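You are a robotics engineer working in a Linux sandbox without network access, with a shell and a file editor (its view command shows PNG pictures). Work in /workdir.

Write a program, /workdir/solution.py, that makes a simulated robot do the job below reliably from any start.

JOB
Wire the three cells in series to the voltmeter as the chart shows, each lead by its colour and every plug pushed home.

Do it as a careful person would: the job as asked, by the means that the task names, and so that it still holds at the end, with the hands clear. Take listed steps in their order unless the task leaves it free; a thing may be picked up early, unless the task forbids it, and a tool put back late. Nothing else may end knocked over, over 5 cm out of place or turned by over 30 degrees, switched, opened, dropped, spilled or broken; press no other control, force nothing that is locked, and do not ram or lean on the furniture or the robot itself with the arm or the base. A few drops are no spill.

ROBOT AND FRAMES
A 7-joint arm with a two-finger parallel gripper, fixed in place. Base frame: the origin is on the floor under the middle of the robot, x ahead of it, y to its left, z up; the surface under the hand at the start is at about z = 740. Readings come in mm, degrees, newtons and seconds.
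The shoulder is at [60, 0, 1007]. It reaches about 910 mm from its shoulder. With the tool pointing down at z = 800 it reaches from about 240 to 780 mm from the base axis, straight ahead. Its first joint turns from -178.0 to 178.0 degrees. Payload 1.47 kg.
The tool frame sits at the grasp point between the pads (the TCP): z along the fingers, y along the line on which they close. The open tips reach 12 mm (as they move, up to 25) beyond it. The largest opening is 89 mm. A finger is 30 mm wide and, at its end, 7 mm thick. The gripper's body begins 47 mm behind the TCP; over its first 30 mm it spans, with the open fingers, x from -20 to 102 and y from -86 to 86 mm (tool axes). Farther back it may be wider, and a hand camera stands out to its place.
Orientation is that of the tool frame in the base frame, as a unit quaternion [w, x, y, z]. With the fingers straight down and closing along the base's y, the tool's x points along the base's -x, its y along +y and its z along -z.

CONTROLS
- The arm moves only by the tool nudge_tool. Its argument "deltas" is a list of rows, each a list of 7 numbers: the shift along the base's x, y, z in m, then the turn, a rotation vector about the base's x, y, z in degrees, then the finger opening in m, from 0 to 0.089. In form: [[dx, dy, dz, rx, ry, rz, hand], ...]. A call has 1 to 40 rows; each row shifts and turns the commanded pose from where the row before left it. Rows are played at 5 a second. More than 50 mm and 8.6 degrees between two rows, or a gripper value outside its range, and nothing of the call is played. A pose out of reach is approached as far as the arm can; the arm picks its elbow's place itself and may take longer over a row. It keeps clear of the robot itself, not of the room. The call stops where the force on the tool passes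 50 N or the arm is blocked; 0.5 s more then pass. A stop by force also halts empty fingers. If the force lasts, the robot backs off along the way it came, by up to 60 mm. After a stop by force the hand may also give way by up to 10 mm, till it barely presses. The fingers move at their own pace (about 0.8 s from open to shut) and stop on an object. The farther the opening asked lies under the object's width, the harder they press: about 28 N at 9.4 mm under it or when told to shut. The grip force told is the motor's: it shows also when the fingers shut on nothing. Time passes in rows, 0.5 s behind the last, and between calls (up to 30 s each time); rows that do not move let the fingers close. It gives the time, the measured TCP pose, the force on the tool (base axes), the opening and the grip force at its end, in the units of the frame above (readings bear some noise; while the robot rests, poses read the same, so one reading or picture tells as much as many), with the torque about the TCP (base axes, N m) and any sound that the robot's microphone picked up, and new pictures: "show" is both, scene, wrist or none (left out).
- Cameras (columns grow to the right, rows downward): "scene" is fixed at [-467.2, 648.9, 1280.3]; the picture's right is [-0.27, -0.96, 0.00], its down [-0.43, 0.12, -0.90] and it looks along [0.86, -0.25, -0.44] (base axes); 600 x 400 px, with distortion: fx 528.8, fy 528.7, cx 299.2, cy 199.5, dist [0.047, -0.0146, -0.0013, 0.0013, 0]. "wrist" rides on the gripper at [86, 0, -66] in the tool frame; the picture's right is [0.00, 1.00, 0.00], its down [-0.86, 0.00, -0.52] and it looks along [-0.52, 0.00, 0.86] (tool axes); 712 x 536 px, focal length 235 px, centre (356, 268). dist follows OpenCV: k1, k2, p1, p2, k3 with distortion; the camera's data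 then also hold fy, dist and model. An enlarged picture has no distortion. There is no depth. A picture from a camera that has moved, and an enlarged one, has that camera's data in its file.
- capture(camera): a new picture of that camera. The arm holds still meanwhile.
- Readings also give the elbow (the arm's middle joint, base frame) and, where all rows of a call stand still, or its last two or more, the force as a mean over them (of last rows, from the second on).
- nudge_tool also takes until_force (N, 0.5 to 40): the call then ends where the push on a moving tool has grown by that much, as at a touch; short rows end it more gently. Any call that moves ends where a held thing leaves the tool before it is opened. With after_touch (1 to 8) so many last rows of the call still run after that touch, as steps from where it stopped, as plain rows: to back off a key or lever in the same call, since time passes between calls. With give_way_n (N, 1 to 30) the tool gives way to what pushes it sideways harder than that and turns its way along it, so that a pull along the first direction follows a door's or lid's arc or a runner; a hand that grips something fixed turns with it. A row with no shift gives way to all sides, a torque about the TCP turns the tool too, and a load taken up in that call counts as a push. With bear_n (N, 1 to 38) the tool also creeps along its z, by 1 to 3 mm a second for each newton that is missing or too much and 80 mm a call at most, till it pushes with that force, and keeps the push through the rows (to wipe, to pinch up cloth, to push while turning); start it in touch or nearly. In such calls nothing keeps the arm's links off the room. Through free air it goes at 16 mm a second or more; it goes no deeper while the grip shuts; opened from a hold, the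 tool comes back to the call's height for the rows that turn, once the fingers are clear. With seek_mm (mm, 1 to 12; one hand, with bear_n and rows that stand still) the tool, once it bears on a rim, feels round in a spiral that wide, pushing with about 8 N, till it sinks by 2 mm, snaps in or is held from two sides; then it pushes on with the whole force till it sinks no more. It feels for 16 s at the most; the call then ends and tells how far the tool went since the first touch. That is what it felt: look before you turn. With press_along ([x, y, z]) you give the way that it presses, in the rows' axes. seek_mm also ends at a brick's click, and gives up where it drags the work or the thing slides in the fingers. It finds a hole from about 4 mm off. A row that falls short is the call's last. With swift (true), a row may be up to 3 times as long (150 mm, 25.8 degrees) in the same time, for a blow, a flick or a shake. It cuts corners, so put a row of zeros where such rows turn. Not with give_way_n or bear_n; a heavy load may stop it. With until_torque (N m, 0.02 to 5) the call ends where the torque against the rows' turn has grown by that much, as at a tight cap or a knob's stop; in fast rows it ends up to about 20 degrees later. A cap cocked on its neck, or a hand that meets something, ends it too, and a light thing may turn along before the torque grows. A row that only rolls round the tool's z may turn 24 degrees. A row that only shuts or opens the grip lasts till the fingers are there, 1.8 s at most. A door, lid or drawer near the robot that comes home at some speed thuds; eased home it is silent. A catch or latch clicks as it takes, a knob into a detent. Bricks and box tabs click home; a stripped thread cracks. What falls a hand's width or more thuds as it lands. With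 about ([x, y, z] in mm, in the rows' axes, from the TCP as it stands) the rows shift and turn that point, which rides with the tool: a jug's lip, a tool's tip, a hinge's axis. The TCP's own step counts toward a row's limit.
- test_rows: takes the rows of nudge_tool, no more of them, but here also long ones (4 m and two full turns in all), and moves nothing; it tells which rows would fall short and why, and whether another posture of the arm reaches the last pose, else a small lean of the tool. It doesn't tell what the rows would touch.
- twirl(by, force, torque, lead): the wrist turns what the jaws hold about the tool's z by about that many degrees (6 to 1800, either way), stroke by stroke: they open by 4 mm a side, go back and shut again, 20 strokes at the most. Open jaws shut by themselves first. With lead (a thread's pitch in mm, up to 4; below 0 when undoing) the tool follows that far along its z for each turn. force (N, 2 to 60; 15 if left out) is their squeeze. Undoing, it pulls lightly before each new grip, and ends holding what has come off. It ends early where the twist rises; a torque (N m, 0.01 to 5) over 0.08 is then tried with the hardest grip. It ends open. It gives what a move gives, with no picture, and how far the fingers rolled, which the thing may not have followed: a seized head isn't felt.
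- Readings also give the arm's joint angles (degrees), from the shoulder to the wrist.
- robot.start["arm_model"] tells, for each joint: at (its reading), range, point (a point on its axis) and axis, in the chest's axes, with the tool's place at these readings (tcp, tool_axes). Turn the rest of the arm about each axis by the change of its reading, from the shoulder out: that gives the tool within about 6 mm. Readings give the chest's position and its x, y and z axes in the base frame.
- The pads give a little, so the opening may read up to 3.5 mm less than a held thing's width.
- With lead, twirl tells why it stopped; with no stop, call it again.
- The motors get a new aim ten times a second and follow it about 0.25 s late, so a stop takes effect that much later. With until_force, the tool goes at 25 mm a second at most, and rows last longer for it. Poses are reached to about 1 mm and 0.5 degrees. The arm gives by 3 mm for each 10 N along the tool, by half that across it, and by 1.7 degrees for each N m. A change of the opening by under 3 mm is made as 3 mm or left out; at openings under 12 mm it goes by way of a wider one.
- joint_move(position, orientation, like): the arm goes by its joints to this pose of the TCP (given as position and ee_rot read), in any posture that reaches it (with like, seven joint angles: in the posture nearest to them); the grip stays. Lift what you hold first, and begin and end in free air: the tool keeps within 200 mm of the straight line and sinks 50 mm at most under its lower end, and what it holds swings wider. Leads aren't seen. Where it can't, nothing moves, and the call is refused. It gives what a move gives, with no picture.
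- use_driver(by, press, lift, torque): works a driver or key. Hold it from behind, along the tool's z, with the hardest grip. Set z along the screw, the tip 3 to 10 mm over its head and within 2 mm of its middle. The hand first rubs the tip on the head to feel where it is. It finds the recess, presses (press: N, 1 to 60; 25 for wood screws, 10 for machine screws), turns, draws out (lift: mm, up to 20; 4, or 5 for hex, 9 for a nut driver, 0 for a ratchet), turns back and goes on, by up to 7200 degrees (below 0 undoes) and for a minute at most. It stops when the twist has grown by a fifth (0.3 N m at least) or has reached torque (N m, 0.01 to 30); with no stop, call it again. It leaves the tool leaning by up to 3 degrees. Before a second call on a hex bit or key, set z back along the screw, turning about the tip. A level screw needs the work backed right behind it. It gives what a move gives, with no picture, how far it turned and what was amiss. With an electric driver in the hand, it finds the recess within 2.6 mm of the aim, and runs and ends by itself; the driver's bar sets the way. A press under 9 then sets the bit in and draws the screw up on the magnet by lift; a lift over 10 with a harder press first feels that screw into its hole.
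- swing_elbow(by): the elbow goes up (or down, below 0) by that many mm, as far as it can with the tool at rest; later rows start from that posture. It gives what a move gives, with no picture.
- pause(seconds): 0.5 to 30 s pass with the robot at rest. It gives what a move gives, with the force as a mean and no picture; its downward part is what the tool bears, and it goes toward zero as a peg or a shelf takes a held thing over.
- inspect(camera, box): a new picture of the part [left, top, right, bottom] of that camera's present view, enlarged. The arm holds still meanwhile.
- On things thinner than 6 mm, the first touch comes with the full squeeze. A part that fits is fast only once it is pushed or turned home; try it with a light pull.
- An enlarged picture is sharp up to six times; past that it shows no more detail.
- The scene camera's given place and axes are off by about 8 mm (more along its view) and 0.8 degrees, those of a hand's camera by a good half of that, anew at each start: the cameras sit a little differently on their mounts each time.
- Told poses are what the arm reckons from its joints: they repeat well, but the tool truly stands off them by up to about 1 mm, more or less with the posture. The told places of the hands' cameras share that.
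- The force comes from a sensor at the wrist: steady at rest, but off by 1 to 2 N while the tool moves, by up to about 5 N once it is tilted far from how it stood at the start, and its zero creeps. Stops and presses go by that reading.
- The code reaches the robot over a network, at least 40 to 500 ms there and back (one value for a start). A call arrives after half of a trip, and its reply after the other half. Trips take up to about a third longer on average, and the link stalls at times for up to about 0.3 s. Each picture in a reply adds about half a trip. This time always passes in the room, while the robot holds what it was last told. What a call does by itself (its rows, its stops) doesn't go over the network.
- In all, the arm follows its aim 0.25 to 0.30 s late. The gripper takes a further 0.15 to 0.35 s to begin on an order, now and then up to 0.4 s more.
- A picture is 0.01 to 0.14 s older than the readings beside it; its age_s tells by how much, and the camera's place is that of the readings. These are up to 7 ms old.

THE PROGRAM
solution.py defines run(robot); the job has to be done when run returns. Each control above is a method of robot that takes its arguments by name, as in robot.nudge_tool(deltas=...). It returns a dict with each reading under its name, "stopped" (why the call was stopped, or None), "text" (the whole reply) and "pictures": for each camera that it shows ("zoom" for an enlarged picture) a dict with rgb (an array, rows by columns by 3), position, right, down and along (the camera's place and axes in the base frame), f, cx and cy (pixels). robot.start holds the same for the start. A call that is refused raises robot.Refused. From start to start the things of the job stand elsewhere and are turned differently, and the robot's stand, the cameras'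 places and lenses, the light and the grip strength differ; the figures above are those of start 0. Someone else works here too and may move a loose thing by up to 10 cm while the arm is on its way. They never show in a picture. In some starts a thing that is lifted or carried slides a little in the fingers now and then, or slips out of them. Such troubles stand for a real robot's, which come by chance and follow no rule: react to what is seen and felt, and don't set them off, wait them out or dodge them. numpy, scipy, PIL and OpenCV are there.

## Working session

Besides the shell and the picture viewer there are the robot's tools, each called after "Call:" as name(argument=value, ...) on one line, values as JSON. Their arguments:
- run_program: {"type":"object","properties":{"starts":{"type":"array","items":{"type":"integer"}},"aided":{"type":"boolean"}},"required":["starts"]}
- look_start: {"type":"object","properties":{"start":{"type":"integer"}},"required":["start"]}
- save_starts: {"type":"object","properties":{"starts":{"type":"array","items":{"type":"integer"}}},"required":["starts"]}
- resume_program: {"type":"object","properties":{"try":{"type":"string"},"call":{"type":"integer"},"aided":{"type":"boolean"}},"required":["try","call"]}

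Start 0 reads:
time: 0.0
position: [180.9, 492.0, 1131.0]
ee_rot: [0.0, 0.001, 1.0, 0.002]
wrist_force: [0.0, 0.0, 0.0]
torque: [0.0, 0.0, 0.0]
opening: 88.9
grasp_force: 0.1
joint angles: [75.8, 7.4, 0.4, 81.0, 0.0, 91.4, -103.7]
elbow: [82.0, 87.1, 1291.2]
chest position: [0.1, -0.1, 1007.0]
chest axes: [[1.0, 0.0, 0.0], [0.0, 1.0, 0.0], [0.0, 0.0, 1.0]]
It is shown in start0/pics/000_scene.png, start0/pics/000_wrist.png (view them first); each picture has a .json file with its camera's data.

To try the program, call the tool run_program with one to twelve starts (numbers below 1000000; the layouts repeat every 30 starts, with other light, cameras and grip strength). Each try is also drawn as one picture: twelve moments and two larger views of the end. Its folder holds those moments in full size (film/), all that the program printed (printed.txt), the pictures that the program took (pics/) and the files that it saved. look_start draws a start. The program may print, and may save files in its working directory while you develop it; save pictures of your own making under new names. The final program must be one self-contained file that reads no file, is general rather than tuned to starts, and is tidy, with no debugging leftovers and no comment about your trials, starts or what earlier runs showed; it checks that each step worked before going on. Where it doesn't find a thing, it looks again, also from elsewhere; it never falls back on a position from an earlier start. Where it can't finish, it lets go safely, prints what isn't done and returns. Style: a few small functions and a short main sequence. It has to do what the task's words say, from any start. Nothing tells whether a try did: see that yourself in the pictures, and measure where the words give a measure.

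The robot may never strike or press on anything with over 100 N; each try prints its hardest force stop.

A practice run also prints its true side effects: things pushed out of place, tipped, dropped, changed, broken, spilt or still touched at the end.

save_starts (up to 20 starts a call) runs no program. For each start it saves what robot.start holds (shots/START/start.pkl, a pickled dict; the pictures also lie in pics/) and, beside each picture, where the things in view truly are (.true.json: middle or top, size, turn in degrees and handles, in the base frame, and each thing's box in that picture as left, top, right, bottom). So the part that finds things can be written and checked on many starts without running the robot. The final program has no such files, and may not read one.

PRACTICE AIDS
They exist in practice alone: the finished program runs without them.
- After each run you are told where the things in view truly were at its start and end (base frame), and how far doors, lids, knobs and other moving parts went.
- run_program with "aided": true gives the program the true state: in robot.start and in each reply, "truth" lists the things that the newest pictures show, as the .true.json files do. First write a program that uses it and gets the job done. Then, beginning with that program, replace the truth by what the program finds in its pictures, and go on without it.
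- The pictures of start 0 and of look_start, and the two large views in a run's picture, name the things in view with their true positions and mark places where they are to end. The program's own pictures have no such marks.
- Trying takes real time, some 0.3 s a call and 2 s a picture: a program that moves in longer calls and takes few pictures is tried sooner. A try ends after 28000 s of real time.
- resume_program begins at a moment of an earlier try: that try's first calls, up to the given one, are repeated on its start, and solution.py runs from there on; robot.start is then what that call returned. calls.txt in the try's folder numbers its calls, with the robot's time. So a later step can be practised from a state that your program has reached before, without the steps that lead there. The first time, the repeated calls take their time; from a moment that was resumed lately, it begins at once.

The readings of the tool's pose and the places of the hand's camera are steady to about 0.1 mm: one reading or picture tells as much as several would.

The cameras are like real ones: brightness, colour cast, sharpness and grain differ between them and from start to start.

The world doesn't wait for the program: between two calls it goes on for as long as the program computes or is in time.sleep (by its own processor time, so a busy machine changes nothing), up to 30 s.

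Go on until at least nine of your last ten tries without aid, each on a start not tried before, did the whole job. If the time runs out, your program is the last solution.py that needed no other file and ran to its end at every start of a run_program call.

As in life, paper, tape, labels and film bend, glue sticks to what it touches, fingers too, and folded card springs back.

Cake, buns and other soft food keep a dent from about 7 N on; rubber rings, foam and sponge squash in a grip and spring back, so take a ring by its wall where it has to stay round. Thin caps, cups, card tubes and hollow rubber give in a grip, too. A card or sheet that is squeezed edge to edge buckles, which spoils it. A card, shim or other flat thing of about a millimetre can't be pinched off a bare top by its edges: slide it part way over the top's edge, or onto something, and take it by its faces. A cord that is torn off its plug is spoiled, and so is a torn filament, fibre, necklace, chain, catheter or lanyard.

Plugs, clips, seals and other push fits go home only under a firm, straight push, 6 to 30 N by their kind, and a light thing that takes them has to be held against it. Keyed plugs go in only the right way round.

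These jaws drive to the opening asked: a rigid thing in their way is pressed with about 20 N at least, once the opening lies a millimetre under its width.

```bash
cd /workdir; ls -laR . | head -50; cat start0/pics/*.json; nproc; free -g; python3 -V
```

```text
.:
total 16
drwxr-xr-x  4 agent agent 4096 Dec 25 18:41 .
drwxr-xr-x 22 root  root  4096 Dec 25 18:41 ..
drwxr-xr-x  2 agent agent 4096 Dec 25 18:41 pics
drwxr-xr-x  3 agent agent 4096 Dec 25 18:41 start0

./pics:
total 8
drwxr-xr-x 2 agent agent 4096 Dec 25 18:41 .
drwxr-xr-x 4 agent agent 4096 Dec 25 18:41 ..

./start0:
total 12
drwxr-xr-x 3 agent agent 4096 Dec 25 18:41 .
drwxr-xr-x 4 agent agent 4096 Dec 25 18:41 ..
drwxr-xr-x 2 agent agent 4096 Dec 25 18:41 pics

./start0/pics:
total 876
drwxr-xr-x 2 agent agent   4096 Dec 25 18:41 .
drwxr-xr-x 3 agent agent   4096 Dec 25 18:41 ..
-rw-r--r-- 1 agent agent    275 Jan  1  1970 000_scene.json
-rw-r--r-- 1 agent agent 375288 Jan  1  1970 000_scene.png
-rw-r--r-- 1 agent agent    192 Jan  1  1970 000_wrist.json
-rw-r--r-- 1 agent agent 502821 Jan  1  1970 000_wrist.png
{"position": [-467.2, 648.9, 1280.3], "right": [-0.2735, -0.9619, 0.0], "down": [-0.4253, 0.121, -0.8969], "along": [0.8627, -0.2453, -0.4422], "f": 528.8, "cx": 299.2, "cy": 199.5, "fy": 528.7, "dist": [0.047, -0.0146, -0.0013, 0.0013, 0], "model": "radial", "age_s": 0.033}{"position": [93.8, 492.6, 1198.0], "right": [0.0006, 1.0, 0.0031], "down": [0.8565, -0.0021, 0.5162], "along": [0.5162, 0.0023, -0.8565], "f": 234.6, "cx": 356.0, "cy": 268.0, "age_s": 0.029}2
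               total        used        free      shared  buff/cache   available
Mem:               3           0           3           0           0           3
Swap:              0           0           0
Python 3.13.15
```

View /workdir/start0/pics/000_scene.png

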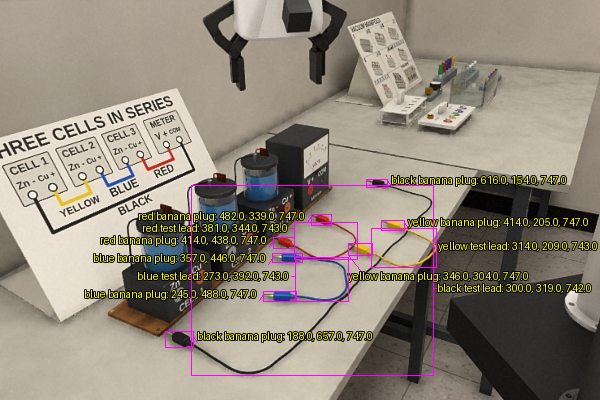

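View /workdir/start0/pics/000_wrist.png

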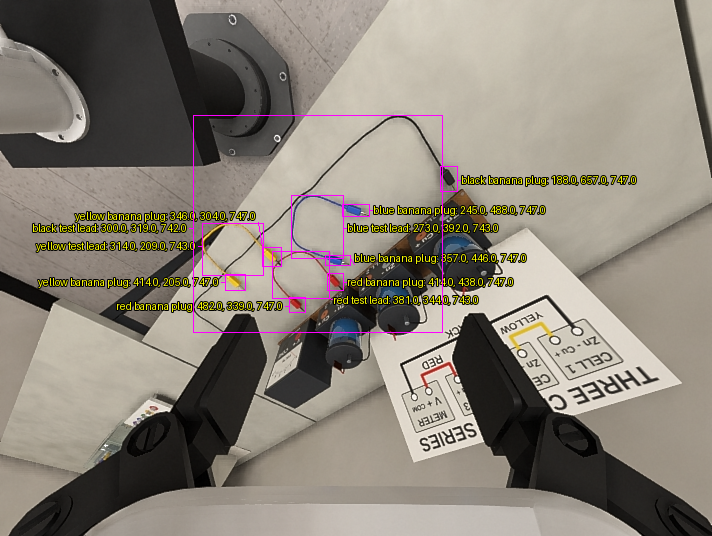

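Call:
save_starts(starts=[0,1,2,3,4,5,6,7,8,9,10,11,12,13,14,15,16,17,18,19])

```text
shots/0: start.pkl, pics/000_scene.true.json, pics/000_wrist.true.json
shots/1: start.pkl, pics/000_scene.true.json, pics/000_wrist.true.json
shots/2: start.pkl, pics/000_scene.true.json, pics/000_wrist.true.json
shots/3: start.pkl, pics/000_scene.true.json, pics/000_wrist.true.json
shots/4: start.pkl, pics/000_scene.true.json, pics/000_wrist.true.json
shots/5: start.pkl, pics/000_scene.true.json, pics/000_wrist.true.json
shots/6: start.pkl, pics/000_scene.true.json, pics/000_wrist.true.json
shots/7: start.pkl, pics/000_scene.true.json, pics/000_wrist.true.json
shots/8: start.pkl, pics/000_scene.true.json, pics/000_wrist.true.json
shots/9: start.pkl, pics/000_scene.true.json, pics/000_wrist.true.json
shots/10: start.pkl, pics/000_scene.true.json, pics/000_wrist.true.json
shots/11: start.pkl, pics/000_scene.true.json, pics/000_wrist.true.json
shots/12: start.pkl, pics/000_scene.true.json, pics/000_wrist.true.json
shots/13: start.pkl, pics/000_scene.true.json, pics/000_wrist.true.json
shots/14: start.pkl, pics/000_scene.true.json, pics/000_wrist.true.json
shots/15: start.pkl, pics/000_scene.true.json, pics/000_wrist.true.json
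shots/16: start.pkl, pics/000_scene.true.json, pics/000_wrist.true.json
shots/17: start.pkl, pics/000_scene.true.json, pics/000_wrist.true.json
shots/18: start.pkl, pics/000_scene.true.json, pics/000_wrist.true.json
shots/19: start.pkl, pics/000_scene.true.json, pics/000_wrist.true.json
```

Call:
look_start(start=1)

```text
time: 0.0
position: [365.2, 297.8, 1141.4]
ee_rot: [0.0, 0.0, 1.0, 0.0]
wrist_force: [0.0, 0.0, 0.0]
torque: [0.0, 0.0, 0.0]
opening: 88.8
grasp_force: 0.1
joint angles: [43.8, -8.3, 0.5, 97.3, 0.1, 91.1, -135.7]
elbow: [67.0, 6.9, 1304.9]
chest position: [-0.1, 0.0, 1007.1]
chest axes: [[1.0, 0.0, 0.0], [0.0, 1.0, 0.0], [0.0, 0.0, 1.0]]
pictures: runs/002_start1/pics/000_scene.png, runs/002_start1/pics/000_wrist.png
```

Call:
save_starts(starts=[20,21,22,23,24,25,26,27,28,29])

```text
shots/20: start.pkl, pics/000_scene.true.json, pics/000_wrist.true.json
shots/21: start.pkl, pics/000_scene.true.json, pics/000_wrist.true.json
shots/22: start.pkl, pics/000_scene.true.json, pics/000_wrist.true.json
shots/23: start.pkl, pics/000_scene.true.json, pics/000_wrist.true.json
shots/24: start.pkl, pics/000_scene.true.json, pics/000_wrist.true.json
shots/25: start.pkl, pics/000_scene.true.json, pics/000_wrist.true.json
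shots/26: start.pkl, pics/000_scene.true.json, pics/000_wrist.true.json
shots/27: start.pkl, pics/000_scene.true.json, pics/000_wrist.true.json
shots/28: start.pkl, pics/000_scene.true.json, pics/000_wrist.true.json
shots/29: start.pkl, pics/000_scene.true.json, pics/000_wrist.true.json
```

```bash
cd /workdir; ls -R shots/0 runs; cat shots/0/pics/000_scene.true.json; echo; cat shots/0/pics/000_wrist.true.json; python3 -c "
import pickle
d=pickle.load(open('shots/0/start.pkl','rb'))
for k,v in d.items():
    if k=='pictures':
        for c,p in v.items(): print(c,{a:(b if a!='rgb' else b.shape) for a,b in p.items()})
    else: print(k,repr(v))
"; pip list 2>/dev/null
```

```text
runs:
002_start1

runs/002_start1:
pics

runs/002_start1/pics:
000_scene.json
000_scene.png
000_wrist.json
000_wrist.png

shots/0:
pics
start.pkl

shots/0/pics:
000_scene.json
000_scene.png
000_scene.true.json
000_wrist.json
000_wrist.png
000_wrist.true.json
{"time_s": 0.0, "things": [{"name": "yellow test lead", "centre": [314.0, 209.0, 743.0], "corners": [[320.0, 158.0, 741.0], [393.0, 191.0, 747.0], [325.0, 289.0, 747.0], [274.0, 245.0, 742.0]], "top_z": 747.0, "box": [371, 228, 436, 267]}, {"name": "yellow banana plug", "centre": [346.0, 304.0, 747.0], "size": [14.0, 14.0, 55.0], "yaw": -55.0, "tilt": 90, "foot_top_z": [740.0, 754.0], "box": [348, 243, 372, 255]}, {"name": "yellow banana plug", "centre": [414.0, 205.0, 747.0], "size": [14.0, 14.0, 55.0], "yaw": -55.0, "tilt": 90, "foot_top_z": [740.0, 754.0], "box": [381, 220, 404, 230]}, {"name": "blue test lead", "centre": [273.0, 392.0, 743.0], "corners": [[219.0, 393.0, 742.0], [311.0, 356.0, 742.0], [348.0, 422.0, 747.0], [236.0, 464.0, 747.0]], "top_z": 747.0, "box": [295, 257, 348, 301]}, {"name": "blue banana plug", "centre": [245.0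, 488.0, 747.0], "size": [14.0, 14.0, 55.0], "yaw": -20.0, "tilt": 90, "foot_top_z": [740.0, 754.0], "box": [263, 291, 296, 301]}, {"name": "blue banana plug", "centre": [357.0, 446.0, 747.0], "size": [14.0, 14.0, 55.0], "yaw": -20.0, "tilt": 90, "foot_top_z": [740.0, 754.0], "box": [272, 253, 302, 262]}, {"name": "red test lead", "centre": [381.0, 344.0, 743.0], "corners": [[388.0, 296.0, 742.0], [461.0, 325.0, 747.0], [393.0, 424.0, 747.0], [338.0, 371.0, 742.0]], "top_z": 747.0, "box": [294, 222, 357, 259]}, {"name": "red banana plug", "centre": [414.0, 438.0, 747.0], "size": [14.0, 14.0, 55.0], "yaw": -56.0, "tilt": 90, "foot_top_z": [740.0, 754.0], "box": [273, 237, 294, 248]}, {"name": "red banana plug", "centre": [482.0, 339.0, 747.0], "size": [14.0, 14.0, 55.0], "yaw": -56.0, "tilt": 90, "foot_top_z": [740.0, 754.0], "box": [311, 214, 331, 225]}, {"name": "black test lead", "centre": [300.0, 319.0, 742.0], "corners": [[503.0, 71.0, 742.0], [597.0, 138.0, 747.0], [169.0, 640.0, 747.0], [91.0, 562.0, 742.0]], "top_z": 747.0, "box": [191, 185, 433, 375]}, {"name": "black banana plug", "centre": [188.0, 657.0, 747.0], "size": [14.0, 14.0, 55.0], "yaw": -50.0, "tilt": 90, "foot_top_z": [740.0, 754.0], "box": [165, 331, 193, 347]}, {"name": "black banana plug", "centre": [616.0, 154.0, 747.0], "size": [14.0, 14.0, 55.0], "yaw": -50.0, "tilt": 90, "foot_top_z": [740.0, 754.0], "box": [366, 179, 387, 187]}]}
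{"time_s": 0.0, "things": [{"name": "yellow test lead", "centre": [314.0, 209.0, 743.0], "corners": [[320.0, 158.0, 741.0], [393.0, 191.0, 747.0], [325.0, 289.0, 747.0], [274.0, 245.0, 742.0]], "top_z": 747.0, "box": [202, 223, 263, 275]}, {"name": "yellow banana plug", "centre": [346.0, 304.0, 747.0], "size": [14.0, 14.0, 55.0], "yaw": -55.0, "tilt": 90, "foot_top_z": [740.0, 754.0], "box": [262, 247, 281, 266]}, {"name": "yellow banana plug", "centre": [414.0, 205.0, 747.0], "size": [14.0, 14.0, 55.0], "yaw": -55.0, "tilt": 90, "foot_top_z": [740.0, 754.0], "box": [225, 274, 245, 290]}, {"name": "blue test lead", "centre": [273.0, 392.0, 743.0], "corners": [[219.0, 393.0, 742.0], [311.0, 356.0, 742.0], [348.0, 422.0, 747.0], [236.0, 464.0, 747.0]], "top_z": 747.0, "box": [291, 195, 343, 258]}, {"name": "blue banana plug", "centre": [245.0, 488.0, 747.0], "size": [14.0, 14.0, 55.0], "yaw": -20.0, "tilt": 90, "foot_top_z": [740.0, 754.0], "box": [342, 204, 369, 216]}, {"name": "blue banana plug", "centre": [357.0, 446.0, 747.0], "size": [14.0, 14.0, 55.0], "yaw": -20.0, "tilt": 90, "foot_top_z": [740.0, 754.0], "box": [325, 255, 350, 265]}, {"name": "red test lead", "centre": [381.0, 344.0, 743.0], "corners": [[388.0, 296.0, 742.0], [461.0, 325.0, 747.0], [393.0, 424.0, 747.0], [338.0, 371.0, 742.0]], "top_z": 747.0, "box": [272, 251, 329, 298]}, {"name": "red banana plug", "centre": [414.0, 438.0, 747.0], "size": [14.0, 14.0, 55.0], "yaw": -56.0, "tilt": 90, "foot_top_z": [740.0, 754.0], "box": [327, 273, 343, 290]}, {"name": "red banana plug", "centre": [482.0, 339.0, 747.0], "size": [14.0, 14.0, 55.0], "yaw": -56.0, "tilt": 90, "foot_top_z": [740.0, 754.0], "box": [289, 297, 305, 312]}, {"name": "black test lead", "centre": [300.0, 319.0, 742.0], "corners": [[503.0, 71.0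, 742.0], [597.0, 138.0, 747.0], [169.0, 640.0, 747.0], [91.0, 562.0, 742.0]], "top_z": 747.0, "box": [193, 115, 442, 332]}, {"name": "black banana plug", "centre": [188.0, 657.0, 747.0], "size": [14.0, 14.0, 55.0], "yaw": -50.0, "tilt": 90, "foot_top_z": [740.0, 754.0], "box": [440, 166, 457, 191]}, {"name": "black banana plug", "centre": [616.0, 154.0, 747.0], "size": [14.0, 14.0, 55.0], "yaw": -50.0, "tilt": 90, "foot_top_z": [740.0, 754.0]}]}stopped None
text 'time: 0.0\nposition: [180.9, 492.0, 1131.0]\nee_rot: [0.0, 0.001, 1.0, 0.002]\nwrist_force: [0.0, 0.0, 0.0]\ntorque: [0.0, 0.0, 0.0]\nopening: 88.9\ngrasp_force: 0.1\njoint angles: [75.8, 7.4, 0.4, 81.0, 0.0, 91.4, -103.7]\nelbow: [82.0, 87.1, 1291.2]\nchest position: [0.1, -0.1, 1007.0]\nchest axes: [[1.0, 0.0, 0.0], [0.0, 1.0, 0.0], [0.0, 0.0, 1.0]]'
time 0.0
position [180.9, 492.0, 1131.0]
ee_rot [0.0, 0.001, 1.0, 0.002]
wrist_force [0.0, 0.0, 0.0]
torque [0.0, 0.0, 0.0]
opening 88.9
grasp_force 0.1
joint angles [75.8, 7.4, 0.4, 81.0, 0.0, 91.4, -103.7]
elbow [82.0, 87.1, 1291.2]
chest position [0.1, -0.1, 1007.0]
chest axes [[1.0, 0.0, 0.0], [0.0, 1.0, 0.0], [0.0, 0.0, 1.0]]
scene {'position': array([-467.2,  648.9, 1280.3]), 'right': array([-0.2735, -0.9619,  0.    ]), 'down': array([-0.4253,  0.121 , -0.8969]), 'along': array([ 0.8627, -0.2453, -0.4422]), 'f': 528.8, 'cx': 299.2, 'cy': 199.5, 'fy': 528.7, 'dist': array([ 0.047 , -0.0146, -0.0013,  0.0013,  0.    ]), 'model': 'radial', 'age_s': 0.033, 'rgb': (400, 600, 3)}
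wrist {'position': array([  93.8,  492.6, 1198. ]), 'right': array([6.0e-04, 1.0e+00, 3.1e-03]), 'down': array([ 0.8565, -0.0021,  0.5162]), 'along': array([ 0.5162,  0.0023, -0.8565]), 'f': 234.6, 'cx': 356.0, 'cy': 268.0, 'age_s': 0.029, 'rgb': (536, 712, 3)}
arm_model {'at': [75.79, 7.4, 0.44, 81.03, 0.0, 91.43, -103.7], 'range': [[-175.0, 175.0], [-116.0, 118.0], [-175.0, 175.0], [-3.0, 181.0], [-175.0, 175.0], [-95.0, 178.0], [-175.0, 175.0]], 'point': [[60.0, 0.0, 0.0], [60.0, 0.0, 0.0], [69.3, 36.6, 290.6], [81.7, 87.1, 283.8], [162.8, 417.6, 370.7], [162.8, 417.6, 370.7], [180.8, 491.6, 273.9]], 'axis': [[0.0, 0.0, 1.0], [-0.9694, 0.2455, 0.0], [0.0316, 0.1248, 0.9917], [-0.9712, 0.2381, 0.001], [0.2381, 0.9709, 0.0275], [-0.9712, 0.2381, 0.0009], [-0.0003, 0.0027, -1.0]], 'slides': [False, False, False, False, False, False, False], 'tcp': [180.8, 492.0, 124.1], 'tool_axes': [[-1.0, 0.0013, 0.0003], [0.0013, 1.0, 0.0027], [-0.0003, 0.0027, -1.0]]}
```

View /workdir/runs/002_start1/pics/000_scene.png

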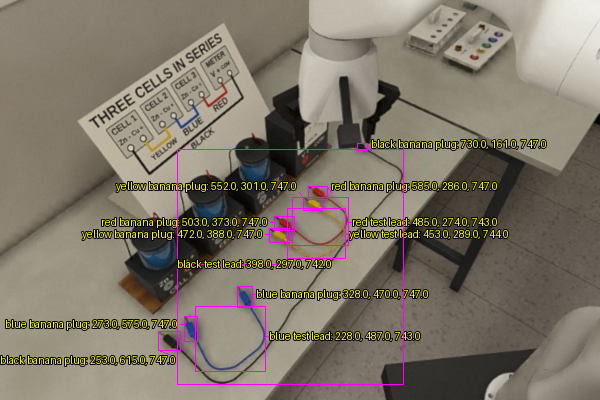

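View /workdir/runs/002_start1/pics/000_wrist.png

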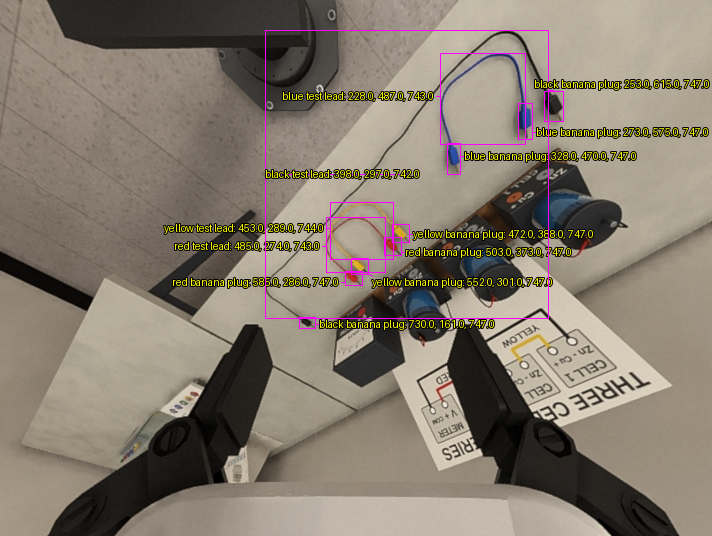

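```bash
cd /workdir; mkdir -p v; cat > sheet.py <<'E'
import pickle,numpy as np,cv2,json
from PIL import Image
for cam,(cols,per) in {'scene':(3,9),'wrist':(3,6)}.items():
    ims=[]
    for s in range(30):
        d=pickle.load(open(f'shots/{s}/start.pkl','rb'))
        im=d['pictures'][cam]['rgb'].copy()
        cv2.putText(im,str(s),(10,30),0,1,(255,0,255),2)
        ims.append(im)
    for k in range(0,30,per):
        g=ims[k:k+per]
        while len(g)%cols: g.append(np.zeros_like(g[0]))
        Image.fromarray(np.vstack([np.hstack(g[i:i+cols]) for i in range(0,len(g),cols)])).save(f'v/{cam}_{k}.png')
for s in range(30):
    d=pickle.load(open(f'shots/{s}/start.pkl','rb'))
    print(s,d['position'],d['joint angles'],d['chest position'],d['pictures']['scene']['position'],d['pictures']['scene']['f'],d['pictures']['wrist']['f'])
E
python3 sheet.py
```

```text
0 [180.9, 492.0, 1131.0] [75.8, 7.4, 0.4, 81.0, 0.0, 91.4, -103.7] [0.1, -0.1, 1007.0] [-467.2  648.9 1280.3] 528.8 234.6
1 [365.2, 297.8, 1141.4] [43.8, -8.3, 0.5, 97.3, 0.1, 91.1, -135.7] [-0.1, 0.0, 1007.1] [-127.2  392.  1614.6] 478.5 234.6
2 [341.1, 410.8, 1126.0] [55.4, 5.4, 0.2, 84.4, 0.0, 90.3, -124.4] [0.0, -0.1, 1007.1] [ 325.2  160.  1811.4] 439.4 234.6
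3 [390.9, 144.7, 1148.4] [70.5, -26.2, -33.6, 106.9, -14.2, 95.2, -141.9] [-0.0, 0.0, 1006.8] [-130.7  439.7 1708.9] 491.4 234.6
4 [98.3, 442.0, 1138.3] [84.9, -5.0, 0.1, 94.3, 0.1, 90.8, -95.0] [0.1, -0.2, 1006.9] [ 722.4 -231.6 1647.1] 405.2 234.6
5 [342.2, 156.8, 1098.3] [63.5, -33.6, -24.2, 122.6, -13.1, 88.7, -136.7] [-0.1, 0.1, 1006.9] [  89.4  389.9 1814.6] 440.9 234.6
6 [431.2, -41.0, 1075.9] [73.8, -46.7, -52.9, 116.7, -35.7, 94.8, -151.8] [-0.1, -0.2, 1007.0] [-329.2  497.2 1410.8] 451.4 234.6
7 [346.1, 393.2, 1078.0] [52.0, 1.5, 2.0, 96.9, -0.1, 81.5, -126.0] [-0.1, -0.1, 1007.1] [ 473.6 -234.7 1567.6] 425.4 234.6
8 [165.8, 485.9, 1060.7] [77.3, 3.5, 0.4, 97.4, 0.0, 79.1, -102.4] [-0.0, 0.1, 1006.9] [  90.3   24.6 1805.9] 528.8 234.6
9 [258.6, 378.7, 1127.3] [61.3, -8.7, 0.9, 100.0, 0.1, 88.7, -117.8] [-0.2, 0.0, 1007.1] [ 375.3 -309.1 1561.8] 492.3 234.6
10 [387.5, -7.0, 1097.1] [-86.1, -59.2, 45.2, 118.7, 39.5, 106.6, 134.4] [-0.0, 0.1, 1007.1] [-515.3  385.2 1301.2] 469.1 234.6
11 [271.0, 328.5, 1095.4] [56.9, -16.8, 0.3, 113.1, 0.1, 83.7, -122.8] [-0.1, -0.0, 1006.9] [-192.9  588.2 1424.7] 450.9 234.6
12 [148.1, 371.5, 1060.5] [76.0, -18.9, 0.6, 120.7, 0.2, 78.2, -103.5] [0.1, -0.0, 1007.2] [-230.1  614.4 1511.6] 423.9 234.6
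13 [369.5, 151.8, 1064.0] [62.6, -30.5, -27.9, 125.6, -13.9, 82.2, -140.0] [0.0, 0.1, 1006.9] [-240.3  442.2 1619.5] 454.5 234.6
14 [348.6, 279.2, 1125.1] [43.9, -13.8, 0.1, 105.4, 0.0, 88.4, -135.9] [-0.1, 0.0, 1006.9] [  55.7  647.8 1445.5] 251.9 234.6
15 [382.8, -82.3, 1100.9] [-35.4, -29.0, 15.4, 121.0, 7.4, 87.1, 157.8] [-0.0, 0.1, 1007.1] [-143.5  518.4 1447.6] 406.0 234.6
16 [409.3, -39.1, 1070.0] [-78.5, -46.0, 48.0, 121.6, 32.4, 92.6, 140.9] [0.1, -0.1, 1007.0] [-279.   651.1 1376.1] 444.9 234.6
17 [337.0, 414.3, 1135.8] [56.0, 6.0, 0.3, 82.0, 0.0, 92.0, -123.8] [0.0, -0.4, 1007.1] [ 501.1 -393.8 1373.1] 444.5 234.6
18 [381.0, 374.3, 1073.1] [49.0, 2.8, 0.4, 96.3, 0.0, 81.0, -130.6] [-0.0, -0.1, 1007.1] [ 299.6 -351.1 1405.3] 514.1 234.6
19 [393.7, 244.1, 1128.4] [42.8, -11.6, -5.7, 102.7, -1.1, 88.7, -142.8] [0.2, -0.1, 1007.2] [ 523.3 -377.7 1518.3] 448.9 234.6
20 [265.1, 403.4, 1111.1] [61.6, -4.4, 1.4, 98.1, 0.0, 86.3, -117.0] [0.1, 0.2, 1007.1] [-131.4  646.8 1576.4] 462.4 234.6
21 [-31.8, 478.4, 1109.1] [99.4, 2.4, 1.5, 90.8, 0.0, 86.8, -79.0] [-0.0, 0.1, 1007.0] [ 499.4 -253.6 1466.9] 423.1 234.6
22 [327.7, 378.9, 1073.8] [52.8, -2.9, 1.9, 102.7, 0.1, 80.3, -125.4] [-0.2, 0.1, 1007.0] [-432.   274.6 1376.4] 528.8 234.6
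23 [435.4, 204.9, 1127.1] [43.4, -8.9, -13.2, 100.0, -2.0, 88.7, -149.5] [-0.0, -0.1, 1007.1] [-351.2  231.5 1550. ] 521.4 234.6
24 [356.9, 397.0, 1103.1] [52.8, 4.0, 0.4, 89.8, -0.1, 86.2, -126.7] [0.1, 0.1, 1007.0] [-362.1  323.1 1436.8] 528.8 234.6
25 [351.4, 308.1, 1154.2] [46.2, -8.2, 0.3, 95.0, 0.1, 93.1, -133.4] [-0.1, -0.1, 1007.2] [ 553.5 -258.9 1545.2] 482.4 234.6
26 [146.0, 379.2, 1127.1] [75.4, -16.2, 1.5, 107.3, 0.4, 88.9, -103.2] [-0.0, 0.1, 1007.1] [-277.3  621.9 1529.3] 433.2 234.6
27 [215.8, 383.1, 1120.0] [67.2, -11.8, 0.6, 104.3, 0.1, 87.4, -112.3] [-0.1, 0.0, 1007.0] [ 433.2 -194.4 1681.9] 512.0 234.6
28 [392.2, 153.3, 1065.6] [72.8, -29.3, -37.3, 121.8, -17.3, 82.6, -138.4] [-0.1, 0.1, 1007.1] [-737.2  800.4 1235. ] 528.8 234.6
29 [10.9, 494.7, 1121.8] [95.0, 5.0, 0.6, 85.6, 0.1, 89.4, -84.3] [-0.1, 0.1, 1007.0] [-732.7  742.2 1397.8] 528.8 234.6
```

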